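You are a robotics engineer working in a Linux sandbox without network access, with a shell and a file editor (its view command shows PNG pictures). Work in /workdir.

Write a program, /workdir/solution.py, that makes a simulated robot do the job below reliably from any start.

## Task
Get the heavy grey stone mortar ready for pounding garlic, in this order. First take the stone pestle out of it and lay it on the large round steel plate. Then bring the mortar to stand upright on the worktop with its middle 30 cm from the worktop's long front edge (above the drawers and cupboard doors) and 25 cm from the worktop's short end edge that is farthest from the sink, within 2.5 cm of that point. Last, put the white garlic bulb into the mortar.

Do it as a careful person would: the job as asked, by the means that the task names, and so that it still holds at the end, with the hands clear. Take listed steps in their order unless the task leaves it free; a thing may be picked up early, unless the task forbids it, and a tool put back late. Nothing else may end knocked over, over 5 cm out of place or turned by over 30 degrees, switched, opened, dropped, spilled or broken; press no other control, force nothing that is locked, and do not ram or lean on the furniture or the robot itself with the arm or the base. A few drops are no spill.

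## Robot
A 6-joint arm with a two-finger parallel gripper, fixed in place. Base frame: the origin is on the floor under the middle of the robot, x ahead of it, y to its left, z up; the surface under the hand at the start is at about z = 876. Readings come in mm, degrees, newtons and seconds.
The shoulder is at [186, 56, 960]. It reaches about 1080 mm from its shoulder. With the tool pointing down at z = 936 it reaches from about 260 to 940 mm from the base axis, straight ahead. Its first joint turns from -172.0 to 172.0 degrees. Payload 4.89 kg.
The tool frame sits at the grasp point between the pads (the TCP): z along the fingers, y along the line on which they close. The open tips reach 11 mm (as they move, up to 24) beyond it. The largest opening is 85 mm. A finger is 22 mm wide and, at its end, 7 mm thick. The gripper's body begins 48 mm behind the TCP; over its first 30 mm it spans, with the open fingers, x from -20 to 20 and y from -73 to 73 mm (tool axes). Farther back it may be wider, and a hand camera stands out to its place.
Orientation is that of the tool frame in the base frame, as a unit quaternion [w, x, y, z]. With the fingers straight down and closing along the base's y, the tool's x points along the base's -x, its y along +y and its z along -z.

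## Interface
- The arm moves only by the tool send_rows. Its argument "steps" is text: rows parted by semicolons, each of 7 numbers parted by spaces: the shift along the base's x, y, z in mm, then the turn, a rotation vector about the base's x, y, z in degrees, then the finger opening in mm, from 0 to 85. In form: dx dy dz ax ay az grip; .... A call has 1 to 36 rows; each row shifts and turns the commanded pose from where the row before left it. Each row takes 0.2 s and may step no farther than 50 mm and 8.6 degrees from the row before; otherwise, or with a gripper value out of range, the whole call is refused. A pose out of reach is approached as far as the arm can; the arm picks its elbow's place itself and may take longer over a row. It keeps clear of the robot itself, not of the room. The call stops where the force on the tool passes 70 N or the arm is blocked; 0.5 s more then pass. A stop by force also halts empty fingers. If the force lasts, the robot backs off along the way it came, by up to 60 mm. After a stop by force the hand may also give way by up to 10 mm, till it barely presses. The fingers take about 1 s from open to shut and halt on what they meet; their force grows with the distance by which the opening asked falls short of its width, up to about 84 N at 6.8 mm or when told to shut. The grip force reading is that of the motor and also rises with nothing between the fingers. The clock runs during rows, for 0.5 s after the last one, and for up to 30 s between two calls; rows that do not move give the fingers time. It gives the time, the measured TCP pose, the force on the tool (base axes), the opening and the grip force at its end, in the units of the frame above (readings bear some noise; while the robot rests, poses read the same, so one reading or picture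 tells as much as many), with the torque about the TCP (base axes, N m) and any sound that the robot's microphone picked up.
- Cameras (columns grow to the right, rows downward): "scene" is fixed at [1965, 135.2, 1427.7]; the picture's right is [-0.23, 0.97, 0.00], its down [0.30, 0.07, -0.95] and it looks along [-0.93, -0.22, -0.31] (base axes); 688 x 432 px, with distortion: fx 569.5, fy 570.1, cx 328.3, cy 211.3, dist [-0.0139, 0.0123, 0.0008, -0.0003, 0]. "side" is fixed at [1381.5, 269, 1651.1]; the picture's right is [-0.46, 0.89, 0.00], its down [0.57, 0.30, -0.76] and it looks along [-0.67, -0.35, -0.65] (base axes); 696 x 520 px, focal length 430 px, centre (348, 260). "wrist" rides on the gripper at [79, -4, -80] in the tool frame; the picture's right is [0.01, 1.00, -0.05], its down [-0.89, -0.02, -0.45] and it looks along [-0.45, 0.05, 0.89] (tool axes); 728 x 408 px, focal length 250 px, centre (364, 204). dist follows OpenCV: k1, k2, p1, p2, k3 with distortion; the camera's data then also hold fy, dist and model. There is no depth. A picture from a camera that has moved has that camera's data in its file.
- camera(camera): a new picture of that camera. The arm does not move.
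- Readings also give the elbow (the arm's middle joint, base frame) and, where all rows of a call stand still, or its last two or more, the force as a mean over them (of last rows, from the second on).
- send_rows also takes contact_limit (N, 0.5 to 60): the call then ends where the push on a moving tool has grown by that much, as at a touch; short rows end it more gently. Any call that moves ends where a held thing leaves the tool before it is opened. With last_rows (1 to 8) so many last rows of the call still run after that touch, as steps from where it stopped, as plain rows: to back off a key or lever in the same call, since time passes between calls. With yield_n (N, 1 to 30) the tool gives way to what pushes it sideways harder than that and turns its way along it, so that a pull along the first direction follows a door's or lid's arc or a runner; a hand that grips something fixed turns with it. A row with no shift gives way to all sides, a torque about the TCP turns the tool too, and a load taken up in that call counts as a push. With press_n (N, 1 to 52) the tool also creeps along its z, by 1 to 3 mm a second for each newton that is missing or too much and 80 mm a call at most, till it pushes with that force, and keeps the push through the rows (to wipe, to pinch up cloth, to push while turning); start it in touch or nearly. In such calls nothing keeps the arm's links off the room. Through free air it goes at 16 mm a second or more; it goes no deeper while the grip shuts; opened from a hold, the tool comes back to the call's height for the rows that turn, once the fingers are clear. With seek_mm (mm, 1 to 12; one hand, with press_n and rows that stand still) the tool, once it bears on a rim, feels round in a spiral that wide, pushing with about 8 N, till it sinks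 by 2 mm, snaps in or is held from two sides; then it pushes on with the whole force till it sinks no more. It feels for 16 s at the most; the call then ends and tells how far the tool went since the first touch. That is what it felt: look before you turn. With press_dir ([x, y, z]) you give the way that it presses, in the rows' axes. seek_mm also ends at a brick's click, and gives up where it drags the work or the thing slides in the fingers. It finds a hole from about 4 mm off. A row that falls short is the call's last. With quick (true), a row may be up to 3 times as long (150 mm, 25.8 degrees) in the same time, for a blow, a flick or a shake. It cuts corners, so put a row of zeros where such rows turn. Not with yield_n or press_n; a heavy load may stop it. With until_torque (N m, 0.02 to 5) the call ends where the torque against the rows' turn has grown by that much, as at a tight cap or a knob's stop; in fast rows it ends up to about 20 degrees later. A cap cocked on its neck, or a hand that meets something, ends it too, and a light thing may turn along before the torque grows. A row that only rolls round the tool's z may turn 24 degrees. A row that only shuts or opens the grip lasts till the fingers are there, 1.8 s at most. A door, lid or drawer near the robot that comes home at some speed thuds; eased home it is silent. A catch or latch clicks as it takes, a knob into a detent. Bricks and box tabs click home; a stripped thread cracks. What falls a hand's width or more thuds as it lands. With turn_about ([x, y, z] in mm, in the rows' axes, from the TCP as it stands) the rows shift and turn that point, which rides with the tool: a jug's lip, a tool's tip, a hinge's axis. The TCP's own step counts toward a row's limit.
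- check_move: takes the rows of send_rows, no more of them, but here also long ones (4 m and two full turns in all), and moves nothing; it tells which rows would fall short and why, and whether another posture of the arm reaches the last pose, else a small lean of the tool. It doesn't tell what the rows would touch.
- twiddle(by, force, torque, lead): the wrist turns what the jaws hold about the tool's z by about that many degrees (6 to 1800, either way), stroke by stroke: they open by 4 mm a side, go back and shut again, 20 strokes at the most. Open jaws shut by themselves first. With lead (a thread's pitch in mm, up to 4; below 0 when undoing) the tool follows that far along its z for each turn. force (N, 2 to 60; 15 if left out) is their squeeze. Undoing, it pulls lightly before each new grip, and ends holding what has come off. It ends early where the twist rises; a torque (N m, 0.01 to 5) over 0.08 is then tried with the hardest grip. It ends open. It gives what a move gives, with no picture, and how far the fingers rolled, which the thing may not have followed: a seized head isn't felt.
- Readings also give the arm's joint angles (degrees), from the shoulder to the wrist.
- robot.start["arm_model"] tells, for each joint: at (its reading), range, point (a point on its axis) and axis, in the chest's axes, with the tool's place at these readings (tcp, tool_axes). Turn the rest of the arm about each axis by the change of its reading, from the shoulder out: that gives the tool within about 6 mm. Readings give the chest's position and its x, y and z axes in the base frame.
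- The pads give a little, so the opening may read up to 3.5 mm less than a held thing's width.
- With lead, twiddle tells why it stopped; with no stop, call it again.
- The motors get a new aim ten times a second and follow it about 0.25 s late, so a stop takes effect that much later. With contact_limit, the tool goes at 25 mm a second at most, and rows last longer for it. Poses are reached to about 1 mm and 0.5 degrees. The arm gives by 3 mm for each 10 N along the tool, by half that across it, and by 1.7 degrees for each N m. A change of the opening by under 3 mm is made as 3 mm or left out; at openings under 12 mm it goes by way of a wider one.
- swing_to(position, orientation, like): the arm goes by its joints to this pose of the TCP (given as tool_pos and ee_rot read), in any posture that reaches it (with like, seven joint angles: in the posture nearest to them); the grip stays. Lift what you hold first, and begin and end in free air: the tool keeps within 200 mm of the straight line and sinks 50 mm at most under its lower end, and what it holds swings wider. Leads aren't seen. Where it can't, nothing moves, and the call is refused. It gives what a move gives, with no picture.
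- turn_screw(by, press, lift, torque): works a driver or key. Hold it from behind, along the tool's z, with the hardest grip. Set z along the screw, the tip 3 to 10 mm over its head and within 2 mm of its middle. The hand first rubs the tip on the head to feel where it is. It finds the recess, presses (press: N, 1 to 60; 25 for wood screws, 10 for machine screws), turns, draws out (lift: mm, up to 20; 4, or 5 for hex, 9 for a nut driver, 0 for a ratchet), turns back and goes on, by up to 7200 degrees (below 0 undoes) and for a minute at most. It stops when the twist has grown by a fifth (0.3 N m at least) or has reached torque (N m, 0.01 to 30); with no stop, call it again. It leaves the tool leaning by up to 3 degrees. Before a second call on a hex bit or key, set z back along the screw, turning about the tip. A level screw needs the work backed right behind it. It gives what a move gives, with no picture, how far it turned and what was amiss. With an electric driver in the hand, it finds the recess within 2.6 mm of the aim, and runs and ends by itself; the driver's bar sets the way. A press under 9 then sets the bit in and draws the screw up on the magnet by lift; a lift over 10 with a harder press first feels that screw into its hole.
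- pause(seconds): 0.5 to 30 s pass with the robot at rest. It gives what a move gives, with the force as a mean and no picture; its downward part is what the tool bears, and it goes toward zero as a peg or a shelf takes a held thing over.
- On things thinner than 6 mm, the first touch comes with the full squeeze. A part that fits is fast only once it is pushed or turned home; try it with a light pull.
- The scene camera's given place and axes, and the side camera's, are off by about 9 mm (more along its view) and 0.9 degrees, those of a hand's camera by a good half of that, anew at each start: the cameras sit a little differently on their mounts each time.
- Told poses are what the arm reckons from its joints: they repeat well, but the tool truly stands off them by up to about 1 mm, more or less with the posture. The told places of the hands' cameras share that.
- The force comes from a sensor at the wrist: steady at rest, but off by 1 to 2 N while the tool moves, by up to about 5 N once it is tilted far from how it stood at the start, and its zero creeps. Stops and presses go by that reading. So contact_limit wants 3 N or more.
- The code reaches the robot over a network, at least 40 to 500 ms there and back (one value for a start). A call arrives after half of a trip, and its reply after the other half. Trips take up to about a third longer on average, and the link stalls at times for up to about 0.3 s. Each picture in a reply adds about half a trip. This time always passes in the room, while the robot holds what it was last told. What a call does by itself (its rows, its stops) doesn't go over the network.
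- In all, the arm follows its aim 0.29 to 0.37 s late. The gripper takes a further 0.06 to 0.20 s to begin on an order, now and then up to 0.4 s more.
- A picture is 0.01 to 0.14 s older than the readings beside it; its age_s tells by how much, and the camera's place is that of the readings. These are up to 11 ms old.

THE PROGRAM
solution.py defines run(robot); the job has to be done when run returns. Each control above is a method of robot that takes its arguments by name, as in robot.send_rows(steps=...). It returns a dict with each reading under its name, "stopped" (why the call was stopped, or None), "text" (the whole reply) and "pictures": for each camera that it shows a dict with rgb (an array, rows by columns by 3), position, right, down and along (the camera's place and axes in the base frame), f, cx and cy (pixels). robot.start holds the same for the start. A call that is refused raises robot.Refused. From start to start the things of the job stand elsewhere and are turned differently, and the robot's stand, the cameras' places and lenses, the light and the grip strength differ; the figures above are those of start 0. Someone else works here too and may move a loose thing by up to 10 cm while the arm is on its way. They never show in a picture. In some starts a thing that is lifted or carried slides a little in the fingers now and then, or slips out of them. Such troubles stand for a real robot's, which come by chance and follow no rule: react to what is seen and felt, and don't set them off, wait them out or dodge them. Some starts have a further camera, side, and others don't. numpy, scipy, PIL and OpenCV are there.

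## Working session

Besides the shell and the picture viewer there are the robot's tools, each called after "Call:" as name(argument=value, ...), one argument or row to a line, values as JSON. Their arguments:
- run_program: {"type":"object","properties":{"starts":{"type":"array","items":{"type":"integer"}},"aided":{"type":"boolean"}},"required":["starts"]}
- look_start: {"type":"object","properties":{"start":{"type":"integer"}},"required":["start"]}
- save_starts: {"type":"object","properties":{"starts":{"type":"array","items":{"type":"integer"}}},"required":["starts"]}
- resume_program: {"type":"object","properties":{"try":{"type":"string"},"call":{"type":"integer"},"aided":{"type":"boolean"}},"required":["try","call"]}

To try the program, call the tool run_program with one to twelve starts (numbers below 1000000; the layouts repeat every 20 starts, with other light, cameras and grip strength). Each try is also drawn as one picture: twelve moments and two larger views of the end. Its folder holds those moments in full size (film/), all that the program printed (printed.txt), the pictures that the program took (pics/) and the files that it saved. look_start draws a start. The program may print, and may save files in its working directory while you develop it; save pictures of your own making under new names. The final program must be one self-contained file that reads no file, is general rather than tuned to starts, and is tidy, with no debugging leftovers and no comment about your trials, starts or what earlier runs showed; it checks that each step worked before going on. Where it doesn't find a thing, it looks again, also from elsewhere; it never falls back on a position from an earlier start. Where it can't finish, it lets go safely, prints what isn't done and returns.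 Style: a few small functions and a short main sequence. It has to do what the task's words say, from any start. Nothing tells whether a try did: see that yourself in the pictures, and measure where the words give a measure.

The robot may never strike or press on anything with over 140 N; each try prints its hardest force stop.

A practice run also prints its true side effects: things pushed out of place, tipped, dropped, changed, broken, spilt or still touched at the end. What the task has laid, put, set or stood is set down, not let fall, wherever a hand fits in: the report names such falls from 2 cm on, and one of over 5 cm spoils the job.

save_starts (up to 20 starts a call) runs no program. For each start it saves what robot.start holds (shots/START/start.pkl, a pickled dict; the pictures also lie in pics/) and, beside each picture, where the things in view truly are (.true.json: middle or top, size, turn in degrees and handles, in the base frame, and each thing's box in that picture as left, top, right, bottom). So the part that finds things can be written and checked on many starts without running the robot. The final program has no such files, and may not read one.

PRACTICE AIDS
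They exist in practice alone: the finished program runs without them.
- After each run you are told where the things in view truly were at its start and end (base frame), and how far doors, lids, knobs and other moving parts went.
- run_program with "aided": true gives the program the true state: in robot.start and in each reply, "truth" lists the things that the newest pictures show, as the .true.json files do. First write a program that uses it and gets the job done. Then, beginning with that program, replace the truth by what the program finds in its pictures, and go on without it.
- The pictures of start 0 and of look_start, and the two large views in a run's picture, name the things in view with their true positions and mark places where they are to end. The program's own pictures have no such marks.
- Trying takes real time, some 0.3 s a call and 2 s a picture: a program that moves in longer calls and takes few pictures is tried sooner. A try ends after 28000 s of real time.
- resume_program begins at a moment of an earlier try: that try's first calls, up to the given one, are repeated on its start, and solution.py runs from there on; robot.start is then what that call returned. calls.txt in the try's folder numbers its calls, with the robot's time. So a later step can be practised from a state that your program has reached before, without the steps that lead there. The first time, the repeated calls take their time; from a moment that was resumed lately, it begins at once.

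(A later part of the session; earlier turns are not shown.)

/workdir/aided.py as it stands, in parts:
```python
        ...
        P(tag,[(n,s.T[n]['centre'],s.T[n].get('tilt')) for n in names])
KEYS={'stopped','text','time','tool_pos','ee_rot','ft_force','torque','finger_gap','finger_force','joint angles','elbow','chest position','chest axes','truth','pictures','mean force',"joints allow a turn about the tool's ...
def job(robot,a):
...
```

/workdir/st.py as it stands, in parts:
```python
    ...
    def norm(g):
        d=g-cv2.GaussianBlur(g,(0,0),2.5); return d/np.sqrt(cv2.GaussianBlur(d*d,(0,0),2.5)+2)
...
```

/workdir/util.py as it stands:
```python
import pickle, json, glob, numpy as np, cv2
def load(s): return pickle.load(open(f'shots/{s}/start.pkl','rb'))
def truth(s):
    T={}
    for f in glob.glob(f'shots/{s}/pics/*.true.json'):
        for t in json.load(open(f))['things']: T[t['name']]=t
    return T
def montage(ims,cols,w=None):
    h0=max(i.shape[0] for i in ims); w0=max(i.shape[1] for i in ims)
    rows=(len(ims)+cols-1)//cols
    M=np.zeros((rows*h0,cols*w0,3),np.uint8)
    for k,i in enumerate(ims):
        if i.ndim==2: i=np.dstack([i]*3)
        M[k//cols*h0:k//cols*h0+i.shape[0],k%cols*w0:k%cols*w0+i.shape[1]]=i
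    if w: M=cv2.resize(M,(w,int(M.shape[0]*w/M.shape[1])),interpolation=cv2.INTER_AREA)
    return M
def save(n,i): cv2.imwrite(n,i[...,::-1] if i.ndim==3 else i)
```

```bash
cd /workdir; mkdir -p src; cat > src/a_geom.py <<'E'
"""Lay the pestle on the plate, stand the mortar on its spot, and put the garlic into it.

All things are found with the hand camera, by stereo from small moves of the arm.
Lengths are in mm, angles in degrees, forces in N. A pose is (TCP position, tool axes as columns).
"""
import itertools
from collections import namedtuple

import cv2
import numpy as np
from scipy import ndimage
from scipy.optimize import least_squares
from scipy.spatial import cKDTree
from scipy.spatial.transform import Rotation

FROM_END, FROM_FRONT = 250, 300
ROUGH_WORKTOP_Z = 876

# Outlines as (radius, height) about each thing's own axis.
MORTAR = ((0, 22), (31, 22), (46, 42), (49, 60), (50, 86), (56, 90), (63, 87), (64, 60), (58, 30))
PESTLE = ((0, -75), (12, -71), (18, -61), (19.5, -48), (16, -10), (13, 35), (13.5, 66), (9, 74), (0, 75))
GARLIC = ((20, 4), (26, 11), (28, 19), (25, 28), (16, 36), (5, 41), (3, 51))
MORTAR_HEIGHT, MORTAR_WALL_RADIUS = 90, 56
PLATE_RADIUS, PLATE_HEIGHT = 110, 22

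UP = np.array([0.0, 0.0, 1.0])
POINTING_DOWN = np.diag([-1.0, 1.0, -1.0])
ARM_ROOT = np.array([60.0, 0.0, 960.0])
OPEN = 85


class Setback(Exception):
    """A step did not work out and may be tried again."""


# ---------------------------------------------------------------- geometry

def unit(vector):
    return vector / np.linalg.norm(vector)


def heading(angle):
    return np.array([np.cos(np.radians(angle)), np.sin(np.radians(angle)), 0.0])


def bearing(vector):
    return np.degrees(np.arctan2(vector[1], vector[0]))


def apart(points, point):
    """Horizontal distance."""
    return np.linalg.norm((points - point)[..., :2], axis=-1)


def turn(rotation_vector):
    return Rotation.from_rotvec(rotation_vector, degrees=True).as_matrix()


def attitude(yaw, lean=0, toward=0):
    """Tool axes: pointing down, turned by yaw, then with the wrist leant toward a bearing."""
    return turn(lean * heading(toward + 90)) @ turn(yaw * UP) @ POINTING_DOWN


def tip_reach(gap):
    """How far the fingertips reach beyond the TCP at this opening."""
    return 24 - 13 * (gap / OPEN) ** 2.5


E
cat > src/b_view.py <<'E'
# ---------------------------------------------------------------- pictures

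def texture(gray, scale=2.5):
    """Fine detail with its contrast evened out."""
    detail = cv2.GaussianBlur(gray, (0, 0), 0.7) - cv2.GaussianBlur(gray, (0, 0), scale)
    return detail / np.sqrt(cv2.GaussianBlur(detail * detail, (0, 0), scale) + 1)


class View:
    """A picture of the hand camera, with the camera's place and a mask of what the hand hides."""

    def __init__(self, picture, pose, gap, mount):
        self.picture = picture
        self.rgb = np.asarray(picture["rgb"], np.float32)
        self.gray = self.rgb.mean(axis=2)
        self.remount(mount)
        hidden = np.zeros(self.gray.shape, np.uint8)
        tip, half = tip_reach(gap), gap / 2
        finger = ((half, tip), (half + 8, tip), (half + 16, -20), (half, -20))
        links = ((half, -12), (half + 28, -22), (73, -55), (10, -60))
        palm = ((0, -48), (40, -48), (40, -75), (0, -75))
        for part, side in itertools.product((finger, links, palm), (-1, 1)):
            corners = np.array([(x, side * y, z) for y, z in part for x in (-14, 14)])
            pixels = self.project(pose[0] + corners @ pose[1].T)
            cv2.fillConvexPoly(hidden, cv2.convexHull(pixels.astype(np.int32)), 1)
        self.clear = 1 - cv2.dilate(hidden, np.ones((21, 21))).astype(np.float32)

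    def remount(self, mount):
        """Correct the camera's told place by a turn and a shift in its own axes."""
        p = self.picture
        axes = np.array([p["right"], p["down"], p["along"]])
        lens = np.array([[p["f"], 0, p["cx"] - 0.5], [0, p["f"], p["cy"] - 0.5], [0, 0, 1]])
        self.matrix = lens @ turn(mount[:3]) @ axes
        self.centre = p["position"] + mount[3:] @ axes

    def project(self, points):
        seen = (points - self.centre) @ self.matrix.T
        return seen[..., :2] / seen[..., 2:]

    def rays(self, pixels):
        return np.insert(pixels, 2, 1, axis=-1) @ np.linalg.inv(self.matrix).T

    def on_level(self, pixels, z):
        rays = self.rays(pixels)
        return self.centre + rays * (z - self.centre[2]) / rays[..., 2:]

    def flatten(self, image, origin, column_step, row_step, size):
        """The image as it lies on a plane, and the mask of where that plane is in view."""
        warp = self.matrix @ np.column_stack([column_step, row_step, origin - self.centre])
        flat, clear = (cv2.warpPerspective(layer, warp, size, flags=cv2.INTER_LINEAR | cv2.WARP_INVERSE_MAP)
                       for layer in (image, self.clear))
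        rows, columns = np.ogrid[:size[1], :size[0]]
        return flat, (clear > 0.99) & (warp[2, 0] * columns + warp[2, 1] * rows + warp[2, 2] > 0)


def match_worktop(first, second, middle, step=1.5, size=400, patch=36, slack=22):
    """Pixel pairs at which two views show the same bit of the worktop's grain."""
    across, along = step * heading(0), step * heading(90)
    origin = middle - size / 2 * (across + along)
    (a, seen_a), (b, seen_b) = (v.flatten(v.gray, origin, across, along, (size, size)) for v in (first, second))
    a, b, pairs = texture(a, 4), texture(b, 4), []
    for row, column in itertools.product(range(slack, size - patch - slack, 24), repeat=2):
        box = np.s_[row:row + patch, column:column + patch]
        if seen_a[box].all() and seen_b[box].all():
            around = b[row - slack:row + patch + slack, column - slack:column + patch + slack]
            _, likeness, _, found = cv2.minMaxLoc(cv2.matchTemplate(around, a[box], cv2.TM_CCOEFF_NORMED))
            if likeness > 0.3:
                here = origin + (column + patch / 2) * across + (row + patch / 2) * along
                there = here + (found[0] - slack) * across + (found[1] - slack) * along
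                pairs.append((first.project(here), second.project(there)))
    return np.reshape(pairs, (-1, 2, 2))


def calibrate(views, middle):
    """The camera's mounting error and the worktop's height that make the views agree."""
    matches = [(a, b, match_worktop(a, b, middle)) for a, b in itertools.combinations(views, 2)]

    def mismatch(guess):
        for view in views:
            view.remount(guess[:6])
        gaps = [a.on_level(pairs[:, 0], guess[6]) - b.on_level(pairs[:, 1], guess[6]) for a, b, pairs in matches]
        return np.r_[np.concatenate(gaps)[:, :2].ravel(), guess[:3], guess[3:6] / 8]

    guess = np.r_[np.zeros(6), middle[2]]
    for tolerance in (5, 1):
        guess = least_squares(mismatch, guess, loss="cauchy", f_scale=tolerance).x
    if np.sum(np.abs(mismatch(guess)) < 1.5) < 150:
        raise Setback("the worktop's surface was not found")
    return guess[:6], guess[6]


def edge_profile(view, start, outward, length, reach, step, brighter):
    """Length of visible edge on each line parallel to the one that runs clockwise from start."""
    out, along = heading(outward), heading(outward - 90)
    size = (int(2 * reach / step) + 1, int(length / 4))
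    flat, seen = view.flatten(np.log(view.rgb + 15), start - reach * out, step * out, 4 * along, size)
    change = ndimage.gaussian_filter1d(cv2.blur(flat, (1, 7)), 1.2, axis=1, order=1)
    rise = change.mean(axis=2)
    tint = np.linalg.norm(change - rise[..., None], axis=2)
    contrast = np.maximum(rise, 0) / 0.15 if brighter else np.hypot(rise, 2 * tint) / 0.05
    seen = cv2.erode(seen.astype(np.uint8), np.ones((9, 9)))
    return 4 * (contrast ** 2 / (1 + contrast ** 2) * seen).sum(axis=0)


def find_edge(views, start, outwards, length, reach, step, brighter=True):
    """The straight edge that the views agree on: a point on it and its outward bearing."""
    best = (0, None, None)
    for outward in outwards:
        profiles = np.array([edge_profile(v, start, outward, length, reach, step, brighter) for v in views])
        profiles = np.maximum(profiles - ndimage.median_filter(profiles, (1, 21)), 0)
        support = ndimage.gaussian_filter1d(np.sqrt(profiles).mean(axis=0) ** 2, 1)
        if support.max() > best[0]:
            best = (support.max(), start + (support.argmax() * step - reach) * heading(outward), outward)
    if best[0] < 25:
        raise Setback("an edge of the worktop was not found")
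    find_edge.last = best[0]
    return best[1:]


E
cat > t_cal.py <<'E'
from util import *
import time,sys
exec(open('src/a_geom.py').read()+open('src/b_view.py').read())
np.set_printoptions(precision=1,suppress=True,linewidth=200)
C={}
for d in sorted(glob.glob('runs/00[45]_*')):
    L=pickle.load(open(d+'/log.pkl','rb')); w=L[0]['T']['worktop right of the hob']; y=(w['yaw']+360)%360-180
    c=np.array(w['top'])-330*heading(y)+610*heading(y+90)
    V=[View(l['pic'],(l['p'],l['R']),l['gap'],np.zeros(6)) for l in L if l['tag'] in('first','cal')]
    t=time.time(); mid=c+200*heading(y)-200*heading(y+90); mid[2]=876
    try: m,h=calibrate(V,mid)
    except Setback as e: print(d,e); continue
    C[d]=(m,h); t1=time.time()-t
    V+=[View(l['pic'],(l['p'],l['R']),l['gap'],m) for l in L if l['tag'] in('plate',)]
    p,o=find_edge(V,np.array([250,100,h]),np.arange(50,151,2),700,400,4); s1=find_edge.last
    p,o=find_edge(V,p,o+np.arange(-2,2.1,.2),700,30,1.5); s2=find_edge.last
    q,_=find_edge(V,p-900*heading(o),[o+90],900,300,1.5,False); s3=find_edge.last
    corner=q+900*heading(o); top=corner+330*heading(o-90)-610*heading(o)
    print(d[-7:],m,'dh %.1f'%(h-c[2]),'yaw %.1f'%(o-90-y),top-w['top'],np.array([s1,s2,s3]),'t %.1f %.1f'%(t1,time.time()-t))
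pickle.dump(C,open('cal.pkl','wb'))
E
python t_cal.py
```

```text
_start1 [-0.3  0.  -0.2  2.5 -4.5 -2.2] dh -0.6 yaw 0.6 [ 3.1 -5.1 -0.6] [183.9 188.1 100. ] t 0.2 2.4
_start3 [ 0.2  0.1  0.1 -3.6  3.8 -4.8] dh 0.5 yaw -0.6 [ 3.5 -4.5  0.5] [172.9 169.4  52.2] t 0.2 1.5
start10 [ -0.3  -0.1   0.   -2.4  -2.2 -11.3] dh -0.2 yaw 0.0 [ 2.7 -5.2 -0.2] [134.3 139.6  99.6] t 0.2 1.5
start11 [ -0.1  -0.3   0.3  -1.3   1.5 -11. ] dh -0.1 yaw 0.0 [ 1.  -6.7 -0.1] [165.6 152.3 101.2] t 0.2 1.5
start12 [ 0.   0.5 -0.4 -4.2  1.3  0.5] dh -0.0 yaw -0.2 [ 0.5 -6.1 -0. ] [154.  161.5  97. ] t 0.2 1.5
start13 [-0.2  0.1 -0.4 -2.8  1.9 10.8] dh -0.1 yaw 0.2 [-0.4 -7.2 -0.1] [177.6 187.4 103.5] t 0.2 1.5
start14 [ 0.2 -0.1  0.1 -0.3  0.9 -2.5] dh -0.6 yaw 0.0 [ 0.1 -6.7 -0.6] [143.9 142.4 134.3] t 0.2 1.5
_start2 [ 0.2  0.2 -0.4 -0.3  0.9  7.9] dh -0.3 yaw -0.2 [-0.3 -5.7 -0.3] [156.  161.7  87.6] t 0.2 1.6
_start4 [-0.1 -0.1  0.4  0.4 -1.8  8.7] dh 0.1 yaw -0.2 [ 1.1 -6.5  0.1] [174.7 175.4 103.5] t 0.2 1.5
_start5 [  0.6  -0.2  -0.2  -1.1   5.6 -11.2] dh 0.1 yaw 0.2 [-0.  -6.5  0.1] [170.  188.3 168. ] t 0.2 1.5
_start6 [ 0.2  0.4 -0.4 -1.6 -2.   2.7] dh 0.0 yaw 0.2 [-2.3 -7.3  0. ] [162.2 169.3 101.9] t 0.2 1.5
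_start7 [-0.1  0.5 -0.6 -3.8  4.3  9. ] dh 0.2 yaw 0.4 [-0.3 -7.   0.2] [148.2 143.9  92. ] t 0.2 1.5
_start8 [ -0.3   0.6   0.2 -10.    3.3  -4. ] dh -1.6 yaw 0.0 [ 0.5 -2.5 -1.6] [156.5 164.9  72.4] t 0.2 1.5
_start9 [-0.4 -0.   0.7 -2.9  2.6 -5.1] dh 0.7 yaw 0.0 [ 1.2 -6.8  0.7] [186.4 187.5  98.3] t 0.2 1.5
```

```bash
cd /workdir && ls && cat src/a_geom.py && cat src/b_view.py
```

```text
agg.py
aided.py
cal.pkl
ev.py
ev2.py
head.txt
pics
runs
shots
solution.py
src
st.py
start0
t_cal.py
tail.txt
util.py
v
"""Lay the pestle on the plate, stand the mortar on its spot, and put the garlic into it.

All things are found with the hand camera, by stereo from small moves of the arm.
Lengths are in mm, angles in degrees, forces in N. A pose is (TCP position, tool axes as columns).
"""
import itertools
from collections import namedtuple

import cv2
import numpy as np
from scipy import ndimage
from scipy.optimize import least_squares
from scipy.spatial import cKDTree
from scipy.spatial.transform import Rotation

FROM_END, FROM_FRONT = 250, 300
ROUGH_WORKTOP_Z = 876

# Outlines as (radius, height) about each thing's own axis.
MORTAR = ((0, 22), (31, 22), (46, 42), (49, 60), (50, 86), (56, 90), (63, 87), (64, 60), (58, 30))
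PESTLE = ((0, -75), (12, -71), (18, -61), (19.5, -48), (16, -10), (13, 35), (13.5, 66), (9, 74), (0, 75))
GARLIC = ((20, 4), (26, 11), (28, 19), (25, 28), (16, 36), (5, 41), (3, 51))
MORTAR_HEIGHT, MORTAR_WALL_RADIUS = 90, 56
PLATE_RADIUS, PLATE_HEIGHT = 110, 22

UP = np.array([0.0, 0.0, 1.0])
POINTING_DOWN = np.diag([-1.0, 1.0, -1.0])
ARM_ROOT = np.array([60.0, 0.0, 960.0])
OPEN = 85


class Setback(Exception):
    """A step did not work out and may be tried again."""


# ---------------------------------------------------------------- geometry

def unit(vector):
    return vector / np.linalg.norm(vector)


def heading(angle):
    return np.array([np.cos(np.radians(angle)), np.sin(np.radians(angle)), 0.0])


def bearing(vector):
    return np.degrees(np.arctan2(vector[1], vector[0]))


def apart(points, point):
    """Horizontal distance."""
    return np.linalg.norm((points - point)[..., :2], axis=-1)


def turn(rotation_vector):
    return Rotation.from_rotvec(rotation_vector, degrees=True).as_matrix()


def attitude(yaw, lean=0, toward=0):
    """Tool axes: pointing down, turned by yaw, then with the wrist leant toward a bearing."""
    return turn(lean * heading(toward + 90)) @ turn(yaw * UP) @ POINTING_DOWN


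def tip_reach(gap):
    """How far the fingertips reach beyond the TCP at this opening."""
    return 24 - 13 * (gap / OPEN) ** 2.5


# ---------------------------------------------------------------- pictures

def texture(gray, scale=2.5):
    """Fine detail with its contrast evened out."""
    detail = cv2.GaussianBlur(gray, (0, 0), 0.7) - cv2.GaussianBlur(gray, (0, 0), scale)
    return detail / np.sqrt(cv2.GaussianBlur(detail * detail, (0, 0), scale) + 1)


class View:
    """A picture of the hand camera, with the camera's place and a mask of what the hand hides."""

    def __init__(self, picture, pose, gap, mount):
        self.picture = picture
        self.rgb = np.asarray(picture["rgb"], np.float32)
        self.gray = self.rgb.mean(axis=2)
        self.remount(mount)
        hidden = np.zeros(self.gray.shape, np.uint8)
        tip, half = tip_reach(gap), gap / 2
        finger = ((half, tip), (half + 8, tip), (half + 16, -20), (half, -20))
        links = ((half, -12), (half + 28, -22), (73, -55), (10, -60))
        palm = ((0, -48), (40, -48), (40, -75), (0, -75))
        for part, side in itertools.product((finger, links, palm), (-1, 1)):
            corners = np.array([(x, side * y, z) for y, z in part for x in (-14, 14)])
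            pixels = self.project(pose[0] + corners @ pose[1].T)
            cv2.fillConvexPoly(hidden, cv2.convexHull(pixels.astype(np.int32)), 1)
        self.clear = 1 - cv2.dilate(hidden, np.ones((21, 21))).astype(np.float32)

    def remount(self, mount):
        """Correct the camera's told place by a turn and a shift in its own axes."""
        p = self.picture
        axes = np.array([p["right"], p["down"], p["along"]])
        lens = np.array([[p["f"], 0, p["cx"] - 0.5], [0, p["f"], p["cy"] - 0.5], [0, 0, 1]])
        self.matrix = lens @ turn(mount[:3]) @ axes
        self.centre = p["position"] + mount[3:] @ axes

    def project(self, points):
        seen = (points - self.centre) @ self.matrix.T
        return seen[..., :2] / seen[..., 2:]

    def rays(self, pixels):
        return np.insert(pixels, 2, 1, axis=-1) @ np.linalg.inv(self.matrix).T

    def on_level(self, pixels, z):
        rays = self.rays(pixels)
        return self.centre + rays * (z - self.centre[2]) / rays[..., 2:]

    def flatten(self, image, origin, column_step, row_step, size):
        """The image as it lies on a plane, and the mask of where that plane is in view."""
        warp = self.matrix @ np.column_stack([column_step, row_step, origin - self.centre])
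        flat, clear = (cv2.warpPerspective(layer, warp, size, flags=cv2.INTER_LINEAR | cv2.WARP_INVERSE_MAP)
                       for layer in (image, self.clear))
        rows, columns = np.ogrid[:size[1], :size[0]]
        return flat, (clear > 0.99) & (warp[2, 0] * columns + warp[2, 1] * rows + warp[2, 2] > 0)


def match_worktop(first, second, middle, step=1.5, size=400, patch=36, slack=22):
    """Pixel pairs at which two views show the same bit of the worktop's grain."""
    across, along = step * heading(0), step * heading(90)
    origin = middle - size / 2 * (across + along)
    (a, seen_a), (b, seen_b) = (v.flatten(v.gray, origin, across, along, (size, size)) for v in (first, second))
    a, b, pairs = texture(a, 4), texture(b, 4), []
    for row, column in itertools.product(range(slack, size - patch - slack, 24), repeat=2):
        box = np.s_[row:row + patch, column:column + patch]
        if seen_a[box].all() and seen_b[box].all():
            around = b[row - slack:row + patch + slack, column - slack:column + patch + slack]
            _, likeness, _, found = cv2.minMaxLoc(cv2.matchTemplate(around, a[box], cv2.TM_CCOEFF_NORMED))
            if likeness > 0.3:
                here = origin + (column + patch / 2) * across + (row + patch / 2) * along
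                there = here + (found[0] - slack) * across + (found[1] - slack) * along
                pairs.append((first.project(here), second.project(there)))
    return np.reshape(pairs, (-1, 2, 2))


def calibrate(views, middle):
    """The camera's mounting error and the worktop's height that make the views agree."""
    matches = [(a, b, match_worktop(a, b, middle)) for a, b in itertools.combinations(views, 2)]

    def mismatch(guess):
        for view in views:
            view.remount(guess[:6])
        gaps = [a.on_level(pairs[:, 0], guess[6]) - b.on_level(pairs[:, 1], guess[6]) for a, b, pairs in matches]
        return np.r_[np.concatenate(gaps)[:, :2].ravel(), guess[:3], guess[3:6] / 8]

    guess = np.r_[np.zeros(6), middle[2]]
    for tolerance in (5, 1):
        guess = least_squares(mismatch, guess, loss="cauchy", f_scale=tolerance).x
    if np.sum(np.abs(mismatch(guess)) < 1.5) < 150:
        raise Setback("the worktop's surface was not found")
    return guess[:6], guess[6]


def edge_profile(view, start, outward, length, reach, step, brighter):
    """Length of visible edge on each line parallel to the one that runs clockwise from start."""
    out, along = heading(outward), heading(outward - 90)
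    size = (int(2 * reach / step) + 1, int(length / 4))
    flat, seen = view.flatten(np.log(view.rgb + 15), start - reach * out, step * out, 4 * along, size)
    change = ndimage.gaussian_filter1d(cv2.blur(flat, (1, 7)), 1.2, axis=1, order=1)
    rise = change.mean(axis=2)
    tint = np.linalg.norm(change - rise[..., None], axis=2)
    contrast = np.maximum(rise, 0) / 0.15 if brighter else np.hypot(rise, 2 * tint) / 0.05
    seen = cv2.erode(seen.astype(np.uint8), np.ones((9, 9)))
    return 4 * (contrast ** 2 / (1 + contrast ** 2) * seen).sum(axis=0)


def find_edge(views, start, outwards, length, reach, step, brighter=True):
    """The straight edge that the views agree on: a point on it and its outward bearing."""
    best = (0, None, None)
    for outward in outwards:
        profiles = np.array([edge_profile(v, start, outward, length, reach, step, brighter) for v in views])
        profiles = np.maximum(profiles - ndimage.median_filter(profiles, (1, 21)), 0)
        support = ndimage.gaussian_filter1d(np.sqrt(profiles).mean(axis=0) ** 2, 1)
        if support.max() > best[0]:
            best = (support.max(), start + (support.argmax() * step - reach) * heading(outward), outward)
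    if best[0] < 25:
        raise Setback("an edge of the worktop was not found")
    find_edge.last = best[0]
    return best[1:]
```

```bash
cd /workdir && cat aided.py && cat st.py && cat t_cal.py && cat util.py
```

```text
import numpy as np, pickle
from scipy.spatial.transform import Rotation as Rot
np.set_printoptions(precision=1,suppress=True)
Z=np.array([0,0,1.]); DOWN=np.diag([-1.,1,-1])
OUT=[]
def P(*a): OUT.append(' '.join(map(str,a)))
def unit(v): v=np.array(v,float); return v/np.linalg.norm(v)
def frame(z,x):
    z=unit(z); x=unit(np.array(x,float)-z*np.dot(x,z)); return np.column_stack([x,np.cross(z,x),z])
def rv(v): return Rot.from_rotvec(v,degrees=True).as_matrix()
def head(a): return np.array([np.cos(np.radians(a)),np.sin(np.radians(a)),0])
def bearing(v): return np.degrees(np.arctan2(v[1],v[0]))
def att(yaw,tilt=0,toward=0): return rv(tilt*head(toward+90))@rv(yaw*Z)@DOWN
def split(p,R):
    b=-R[:,2]; sw=np.degrees(np.arccos(np.clip(b[2],-1,1)))*head(bearing(b)+90)
    y=bearing(-(rv(-sw)@R)[:,0]); o=bearing(p)-10
    return np.r_[sw[:2],(y-o+180)%360-180+o]
class Arm:
    def __init__(s,robot):
        s.r=robot; s.grip=85; s.take(robot.start); s.T={}; s.tr(robot.start); s.log=[]
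    def tr(s,r):
        t=r.get('truth')
        if t:
            for x in (t['things'] if isinstance(t,dict) else t): s.T[x['name']]=x
    def take(s,r):
        s.last=r; s.p=np.array(r['tool_pos'],float); s.R=Rot.from_quat(r['ee_rot'],scalar_first=True).as_matrix()
    def rows(s,p,R,step=40,turn=7):
        a,b=split(s.p,s.R),split(p,R); d=p-s.p
        n=int(max(1,np.ceil(np.linalg.norm(d)/step),np.ceil(np.linalg.norm(b-a)/turn)))
        Rs=[rv([x[0],x[1],0])@rv(x[2]*Z) for x in np.linspace(a,b,n+1)]
        return [[*(d/n),*Rot.from_matrix(y@x.T).as_rotvec(degrees=True),s.grip] for x,y in zip(Rs,Rs[1:])]
    def txt(s,rows): return '; '.join(' '.join(f'{v:.3f}' for v in x) for x in rows)
    def go(s,p=None,R=None,grip=None,step=40,turn=7,hold=0,tag='',**k):
        p=s.p if p is None else np.array(p,float); R=s.R if R is None else R
        if grip is not None: s.grip=grip
        rows=s.rows(p,R,step,turn)+[[0]*6+[s.grip]]*hold
        for i in range(0,len(rows),36):
            r=s.r.send_rows(steps=s.txt(rows[i:i+36]),**k); s.take(r)
            if r['stopped']: break
        ex={k:v for k,v in r.items() if k not in KEYS}
        if tag or r['stopped'] or np.linalg.norm(s.p-p)>3 or ex: P(tag,'t',r['time'],'p',s.p,'err',s.p-p,'F',r['ft_force'],'T',r['torque'],'gap',r['finger_gap'],r['finger_force'],'J6',r['joint angles'][-1],'STOP '+r['stopped'] if r['stopped'] else '',ex or '')
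        return r
    def pic(s,tag,c='wrist'):
        r=s.r.camera(camera=c); s.tr(r); s.log.append(dict(tag=tag,cam=c,pic=r['pictures'][c],p=s.p,R=s.R,gap=s.last['finger_gap'],T=dict(s.T))); return r
    def triple(s,tag,p,R,b,**k):
        s.go(p+b*R[:,0],R,**k); s.pic(tag); s.go(p+b*R[:,1]*np.sign(R[:,1]@s.V),R); s.pic(tag); s.go(p,R); s.pic(tag)
    def tell(s,tag,*names):
        P(tag,[(n,s.T[n]['centre'],s.T[n].get('tilt')) for n in names])
KEYS={'stopped','text','time','tool_pos','ee_rot','ft_force','torque','finger_gap','finger_force','joint angles','elbow','chest position','chest axes','truth','pictures','mean force',"joints allow a turn about the tool's z of"}
def job(robot,a):
    T=a.T
    w=T['worktop right of the hob']; y=(w['yaw']+360)%360-180; U=head(y); V=a.V=head(y+90)
    C=np.array(w['top'])-330*U+610*V
    W=lambda u,v,h:C+u*U+v*V+h*Z
    D=att(y); ALL=('mortar','pestle','garlic bulb','steel plate'); a.tell('start',*ALL)
    a.go([a.p[0],a.p[1],1280]); a.go([400,-50,1280],att(0,20,0)); a.pic('first')
    for u,v,h,yy,t,tw in [(150,-100,230,-80,15,y-60),(160,-170,260,80,20,y+90),(130,-230,220,45,20,y-60),(200,-200,330,0,0,0)]:
        a.go(W(u,v,h),att(y+yy,t,tw)); a.pic('cal')
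    a.go(W(470,-150,330),D); a.pic('plate')
    a.triple('over',W(220,-560,330),D,45)
    m=np.array(T['mortar']['centre']); m[2]=C[2]
    a.triple('mort',m+300*Z+60*V+20*U,D,35); a.tell('mort',*ALL)
    for k in range(3):
        pe=T['pestle']; ya=pe['yaw']+180; ti=np.radians(pe['tilt'])
        ax=head(ya)*np.cos(ti)+Z*np.sin(ti)
        back=unit(Z*np.cos(.65)+np.sin(.65)*unit(-U+.2*V))
        g=np.array(pe['centre'])+38*ax+8*back
        al=np.arccos(back@ax); R=frame(-back,-ax)
        a.triple('prepestle',g+back*90,R,-20,grip=60); a.tell('pre',*ALL)
        if np.linalg.norm(np.subtract(T['pestle']['centre'],pe['centre']))<3: break
        a.go(a.p+100*Z)
    a.go(g,R,contact_limit=8,tag='in',hold=3); a.pic('at'); a.tell('at',*ALL)
    a.go(grip=0,hold=3,tag='shut'); a.pic('held')
    a.go(a.p+20*Z,R,step=8,hold=3,tag='lift')
    a.go(a.p+90*Z,R,step=15,hold=3,tag='lift'); a.pic('held'); a.tell('lifted','pestle')
    pl=np.array(T['steel plate']['centre']); pl[2]=C[2]
    ax2=-head(bearing(pl)-42); back2=np.cos(al)*ax2+np.sin(al)*Z; R2=frame(-back2,-ax2)
    a.go(W(200,-350,235),R,step=25,hold=3,tag='carry')
    a.go(W(300,-200,180),R2,step=25,hold=3,tag='carry')
    if not hasattr(a,'chk'):
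        P(robot.check_move(steps=a.txt(a.rows(pl+40*ax2+30*Z,R2,200,30))))
        P(robot.check_move(steps=a.txt(a.rows(pl+600*U+30*Z,R2,400,30))))
    a.go(pl+40*ax2+140*Z,R2,step=25,hold=3,tag='carry'); a.pic('overplate'); a.tell('over',*ALL)
    pl=np.array(T['steel plate']['centre']); pl[2]=C[2]
    a.go(pl+42*ax2+55*Z,R2,step=15,hold=3,tag='low'); a.pic('lowplate')
    a.go(pl+42*ax2+15*Z,R2,step=2,contact_limit=4,tag='touch'); a.pic('touch'); a.tell('touch','pestle','steel plate')
    a.go(grip=45,hold=3,tag='open'); a.go(a.p+60*Z,R2,step=15); a.triple('laid',a.p+100*Z,R2,-30,grip=85); a.tell('laid',*ALL)
    a.go(W(300,-250,300),R2)
    a.triple('over2',W(220,-560,330),D,45)
    for k in range(3):
        m=np.array(T['mortar']['centre']); m[2]=C[2]
        side=bearing([60,0,0]-m); n=head(side)
        R=att(side-90,5,side); g=m+56*n+72*Z
        a.go(g+230*Z,R)
        a.triple('premortar',g+130*Z,R,25,grip=60); a.tell('prem',*ALL)
        if np.linalg.norm(np.subtract(T['mortar']['centre'],m)[:2])<3: break
    a.go(g+50*Z,R); a.go(g,R,contact_limit=8,tag='in'); a.pic('at'); a.tell('at','mortar')
    a.go(grip=0,hold=3,tag='shut')
    a.go(a.p+20*Z,step=5,hold=3,tag='lift'); a.pic('heldm'); a.tell('lifted','mortar')
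    a.go(g+112*Z,step=12,hold=3,tag='lift')
    goal=W(250,-300,0); g2=g+goal-m
    a.go(g2+112*Z,step=20,hold=3,tag='carry'); a.go(g2+20*Z,step=12,hold=3,tag='low'); a.pic('heldm'); a.tell('low','mortar')
    a.go(g2-10*Z,step=2,contact_limit=10,tag='touch'); a.go(grip=45,hold=3,tag='open'); a.go(a.p+70*Z,step=15)
    a.triple('placed',goal+250*Z+20*U,D,35,grip=85); a.tell('placed',*ALL); P('goal',goal)
    a.triple('over3',W(190,-480,330),D,45)
    for k in range(3):
        g=np.array(T['garlic bulb']['centre']); g[2]=C[2]
        ob=[(np.array(T[n]['centre']),T[n]['size'][0]/2) for n in ('mortar','kitchen timer','steel tumbler') if n in T]
        def clear(yy): return min(min(np.linalg.norm((g+d-c)[:2])-r for c,r in ob for d in (60*head(yy+90),-60*head(yy+90),-79*head(yy))),50)-abs(yy-y)*.02
        yy=max(np.arange(-100,90,10)+y,key=clear); R=att(yy)
        a.triple('pregarlic',g+150*Z,R,25); a.tell('preg',*ALL)
        if np.linalg.norm(np.subtract(T['garlic bulb']['centre'],g)[:2])<3: break
    a.go(g+70*Z,R,step=20); a.go(g+31*Z,R,contact_limit=6,tag='in'); a.pic('at'); a.tell('at','garlic bulb')
    for gr in range(60,35,-3):
        if a.go(grip=gr,tag='shut')['finger_force']>20: break
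    a.go(g+50*Z,R,step=8,hold=3,tag='lift'); a.go(g+160*Z,R,step=15,hold=3,tag='lift'); a.pic('heldg'); a.tell('lifted','garlic bulb')
    m=np.array(T['mortar']['centre']); m[2]=C[2]
    a.triple('overmortar',m+170*Z-45*R[:,0],R,25,step=25,tag2=0) if 0 else None
    a.go(m+170*Z-45*R[:,0],R,step=25,tag='carry'); a.triple('overmortar',m+170*Z-45*R[:,0],R,25); a.tell('overm',*ALL)
    m=np.array(T['mortar']['centre']); m[2]=C[2]
    a.go(m+130*Z,R,step=20); a.go(m+48*Z,R,step=3,contact_limit=4,tag='touch'); a.pic('touchg'); a.pic('touchg','scene'); a.tell('touch','garlic bulb','mortar')
    a.go(grip=a.last['finger_gap']+8,hold=3,tag='open'); a.go(a.p+80*Z,step=12,tag='out')
    a.triple('end',m+220*Z+20*U,D,30,grip=85); a.tell('end',*ALL)
def run(robot):
    a=Arm(robot)
    try: job(robot,a)
    finally:
        pickle.dump(a.log,open('log.pkl','wb')); open('out.txt','w').write('\n'.join(OUT).replace('.0,',',').replace('.0]',']')); OUT.clear()
from util import *
import time
def cam(p):
    K=np.array([[p['f'],0,p['cx']-.5],[0,p['f'],p['cy']-.5],[0,0,1]]); R=np.array([p['right'],p['down'],p['along']]); return K@R,np.array(p['position'])
def sweep(pics,near=90,far=900,win=7):
    G=[cv2.GaussianBlur(cv2.cvtColor(p['rgb'],cv2.COLOR_RGB2GRAY).astype(np.float32),(0,0),.6) for p in pics]
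    box=lambda a:cv2.blur(a,(win,win))
    def norm(g):
        d=g-cv2.GaussianBlur(g,(0,0),2.5); return d/np.sqrt(cv2.GaussianBlur(d*d,(0,0),2.5)+2)
    G=[norm(g) for g in G]
    M0,c0=cam(pics[0]); h,w=G[0].shape
    b=max(np.linalg.norm(p['position']-c0) for p in pics)
    inv=np.arange(1/far,1/near,1/(b*pics[0]['f']))
    S=np.zeros((len(inv),h,w),np.float32); e0=box(G[0]**2)
    for p,g in zip(pics[1:],G[1:]):
        M,c=cam(p)
        for k,q in enumerate(inv):
            H=M@np.linalg.inv(M0); H[:,2]+=q*M@(c0-c)
            x=cv2.warpPerspective(g,H,(w,h),flags=cv2.INTER_LINEAR|cv2.WARP_INVERSE_MAP)
            S[k]+=box(x*G[0])/np.sqrt(e0*box(x*x)+.01)
    S/=len(pics)-1
    k=S[1:-1].argmax(0)+1; a,m,c=[np.take_along_axis(S,(k+i)[None],0)[0] for i in(-1,0,1)]
    q=inv[0]+(k+np.clip((a-c)/(2*(a-2*m+c)-1e-6),-.5,.5))*(inv[1]-inv[0])
    v,u=np.mgrid[:h,:w]; P=c0+np.dstack([u,v,np.ones_like(u)])@np.linalg.inv(M0).T/q[...,None]
    return P,m
def show(P,m,z0,th=.6):
    c=cv2.applyColorMap(np.clip((P[...,2]-z0+20)*1.3,0,255).astype(np.uint8),cv2.COLORMAP_TURBO)[...,::-1].copy(); c[m<th]=0; return c
if __name__=='__main__':
    L=pickle.load(open('runs/002_start0/log.pkl','rb'))
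    W=[l['pic'] for l in L if l['cam']=='wrist']
    ims=[]
    for idx in [(3,2,4),(14,13,15)]:
        t=time.time();P,m=sweep([W[i] for i in idx]);print(time.time()-t)
        ims+=[show(P,m,876)]
        Q=P[m>.7]; print(np.median(Q[abs(Q[:,2]-876)<15,2]))
        Q=Q-[329,-702,876]; r=np.hypot(Q[:,0],Q[:,1]); rim=Q[(r<80)&(abs(Q[:,2]-88)<8)]
        from scipy.optimize import least_squares
        s=least_squares(lambda x:np.hypot(*(rim[:,:2]-x[:2]).T)-x[2],[0,0,55],loss='soft_l1',f_scale=5).x;print(s)
        r=np.hypot(*(Q[:,:2]-s[:2]).T)
        im=np.zeros((408,728,3),np.uint8)
        for g in range(0,200,10): im[:,g*4:g*4+1]=70; im[max(0,400-g*4)]=70
        ok=(r<180)&(Q[:,2]>-1)&(Q[:,2]<100); im[(400-Q[ok,2]*4).astype(int),(r[ok]*4).astype(int)]=255
        ims.append(im)
    save('v/a.png',montage(ims,2))
from util import *
import time,sys
exec(open('src/a_geom.py').read()+open('src/b_view.py').read())
np.set_printoptions(precision=1,suppress=True,linewidth=200)
C={}
for d in sorted(glob.glob('runs/00[45]_*')):
    L=pickle.load(open(d+'/log.pkl','rb')); w=L[0]['T']['worktop right of the hob']; y=(w['yaw']+360)%360-180
    c=np.array(w['top'])-330*heading(y)+610*heading(y+90)
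    V=[View(l['pic'],(l['p'],l['R']),l['gap'],np.zeros(6)) for l in L if l['tag'] in('first','cal')]
    t=time.time(); mid=c+200*heading(y)-200*heading(y+90); mid[2]=876
    try: m,h=calibrate(V,mid)
    except Setback as e: print(d,e); continue
    C[d]=(m,h); t1=time.time()-t
    V+=[View(l['pic'],(l['p'],l['R']),l['gap'],m) for l in L if l['tag'] in('plate',)]
    p,o=find_edge(V,np.array([250,100,h]),np.arange(50,151,2),700,400,4); s1=find_edge.last
    p,o=find_edge(V,p,o+np.arange(-2,2.1,.2),700,30,1.5); s2=find_edge.last
    q,_=find_edge(V,p-900*heading(o),[o+90],900,300,1.5,False); s3=find_edge.last
    corner=q+900*heading(o); top=corner+330*heading(o-90)-610*heading(o)
    print(d[-7:],m,'dh %.1f'%(h-c[2]),'yaw %.1f'%(o-90-y),top-w['top'],np.array([s1,s2,s3]),'t %.1f %.1f'%(t1,time.time()-t))
pickle.dump(C,open('cal.pkl','wb'))
import pickle, json, glob, numpy as np, cv2
def load(s): return pickle.load(open(f'shots/{s}/start.pkl','rb'))
def truth(s):
    T={}
    for f in glob.glob(f'shots/{s}/pics/*.true.json'):
        for t in json.load(open(f))['things']: T[t['name']]=t
    return T
def montage(ims,cols,w=None):
    h0=max(i.shape[0] for i in ims); w0=max(i.shape[1] for i in ims)
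    rows=(len(ims)+cols-1)//cols
    M=np.zeros((rows*h0,cols*w0,3),np.uint8)
    for k,i in enumerate(ims):
        if i.ndim==2: i=np.dstack([i]*3)
        M[k//cols*h0:k//cols*h0+i.shape[0],k%cols*w0:k%cols*w0+i.shape[1]]=i
    if w: M=cv2.resize(M,(w,int(M.shape[0]*w/M.shape[1])),interpolation=cv2.INTER_AREA)
    return M
def save(n,i): cv2.imwrite(n,i[...,::-1] if i.ndim==3 else i)
```

View /workdir/start0/pics/000_side.png

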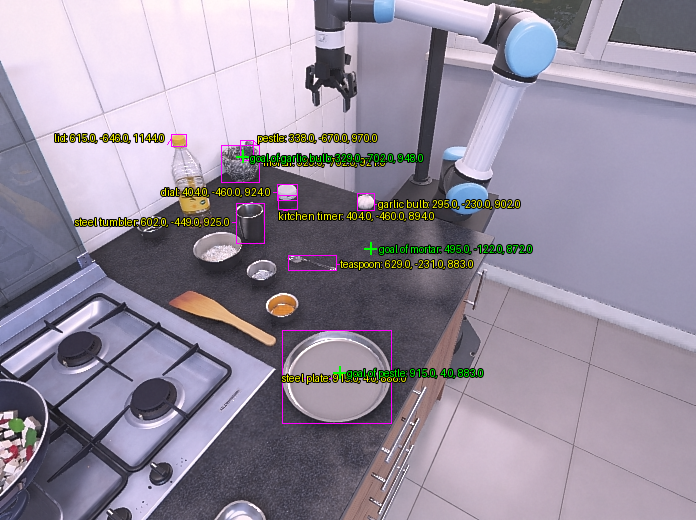

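View /workdir/start0/pics/000_wrist.png

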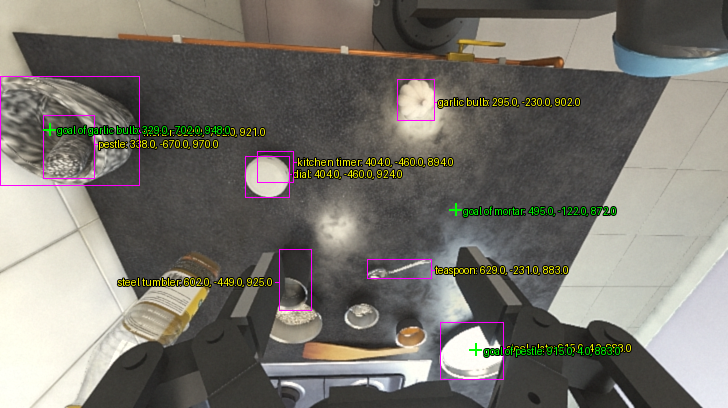

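```bash
cd /workdir && cat shots/0/pics/*side.true.json | head -c 3500; echo; ls runs | head -40; ls runs/005_start4 runs/005_start4/film
```

```text
{"time_s": 0.0, "things": [{"name": "pestle", "centre": [338.0, -670.0, 970.0], "size": [151.0, 39.0, 39.0], "yaw": -108.0, "tilt": 60, "foot_top_z": [895.0, 1045.0], "handles": [[344.0, -653.0, 994.0]], "box": [240, 140, 253, 160]}, {"name": "steel plate", "centre": [915.0, 4.0, 888.0], "size": [224.0, 218.0, 23.0], "yaw": 56.0, "tilt": 0, "foot_top_z": [876.0, 899.0], "box": [282, 330, 391, 423]}, {"name": "mortar", "centre": [329.0, -702.0, 921.0], "size": [130.0, 127.0, 90.0], "yaw": -142.0, "tilt": 0, "foot_top_z": [876.0, 966.0], "box": [221, 145, 259, 182]}, {"name": "worktop right of the hob", "top": [558.0, -436.0, 876.0], "size": [620.0, 660.0], "yaw": 177.0}, {"name": "garlic bulb", "centre": [295.0, -230.0, 902.0], "size": [56.0, 56.0, 51.0], "yaw": -130.0, "tilt": 0, "foot_top_z": [876.0, 928.0], "box": [357, 193, 374, 210]}, {"name": "dial", "centre": [404.0, -460.0, 924.0], "moves": "turns", "axis": [0.0, 0.0, -1.0], "pivot": [404.0, -460.0, 916.0], "now": 0.0, "shut_open": [0.0, 355.0], "box": [277, 184, 297, 200]}, {"name": "kitchen timer", "centre": [404.0, -460.0, 894.0], "size": [62.0, 62.0, 34.0], "yaw": -167.0, "tilt": 0, "foot_top_z": [876.0, 911.0], "box": [278, 195, 297, 209]}, {"name": "steel tumbler", "centre": [602.0, -449.0, 925.0], "size": [76.0, 74.0, 96.0], "yaw": 168.0, "tilt": 0, "foot_top_z": [876.0, 973.0], "box": [236, 203, 264, 243]}, {"name": "lid", "centre": [615.0, -646.0, 1144.0], "size": [37.0, 37.0, 18.0], "yaw": 134.0, "tilt": 0, "foot_top_z": [1135.0, 1153.0], "box": [171, 134, 186, 146]}, {"name": "teaspoon", "centre": [629.0, -231.0, 883.0], "size": [140.0, 29.0, 14.0], "yaw":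 -79.0, "tilt": 0, "foot_top_z": [876.0, 891.0], "handles": [[625.0, -212.0, 883.0]], "box": [288, 255, 336, 270]}]}
002_start0
004_start1
004_start3
005_start10
005_start11
005_start12
005_start13
005_start14
005_start2
005_start4
005_start5
005_start6
005_start7
005_start8
005_start9
006_start7
007_start1
008_start7
009_start14
010_start1
011_start7
012_start13
013_start1
014_start7
015_start13
runs/005_start4:
calls.txt
film
film.png
log.pkl
out.txt
pics
printed.txt
solution.py

runs/005_start4/film:
00_0s.png
01_14s.png
02_32s.png
03_47s.png
04_68s.png
05_81s.png
06_99s.png
07_112s.png
08_138s.png
09_153s.png
10_184s.png
11_194s.png
```

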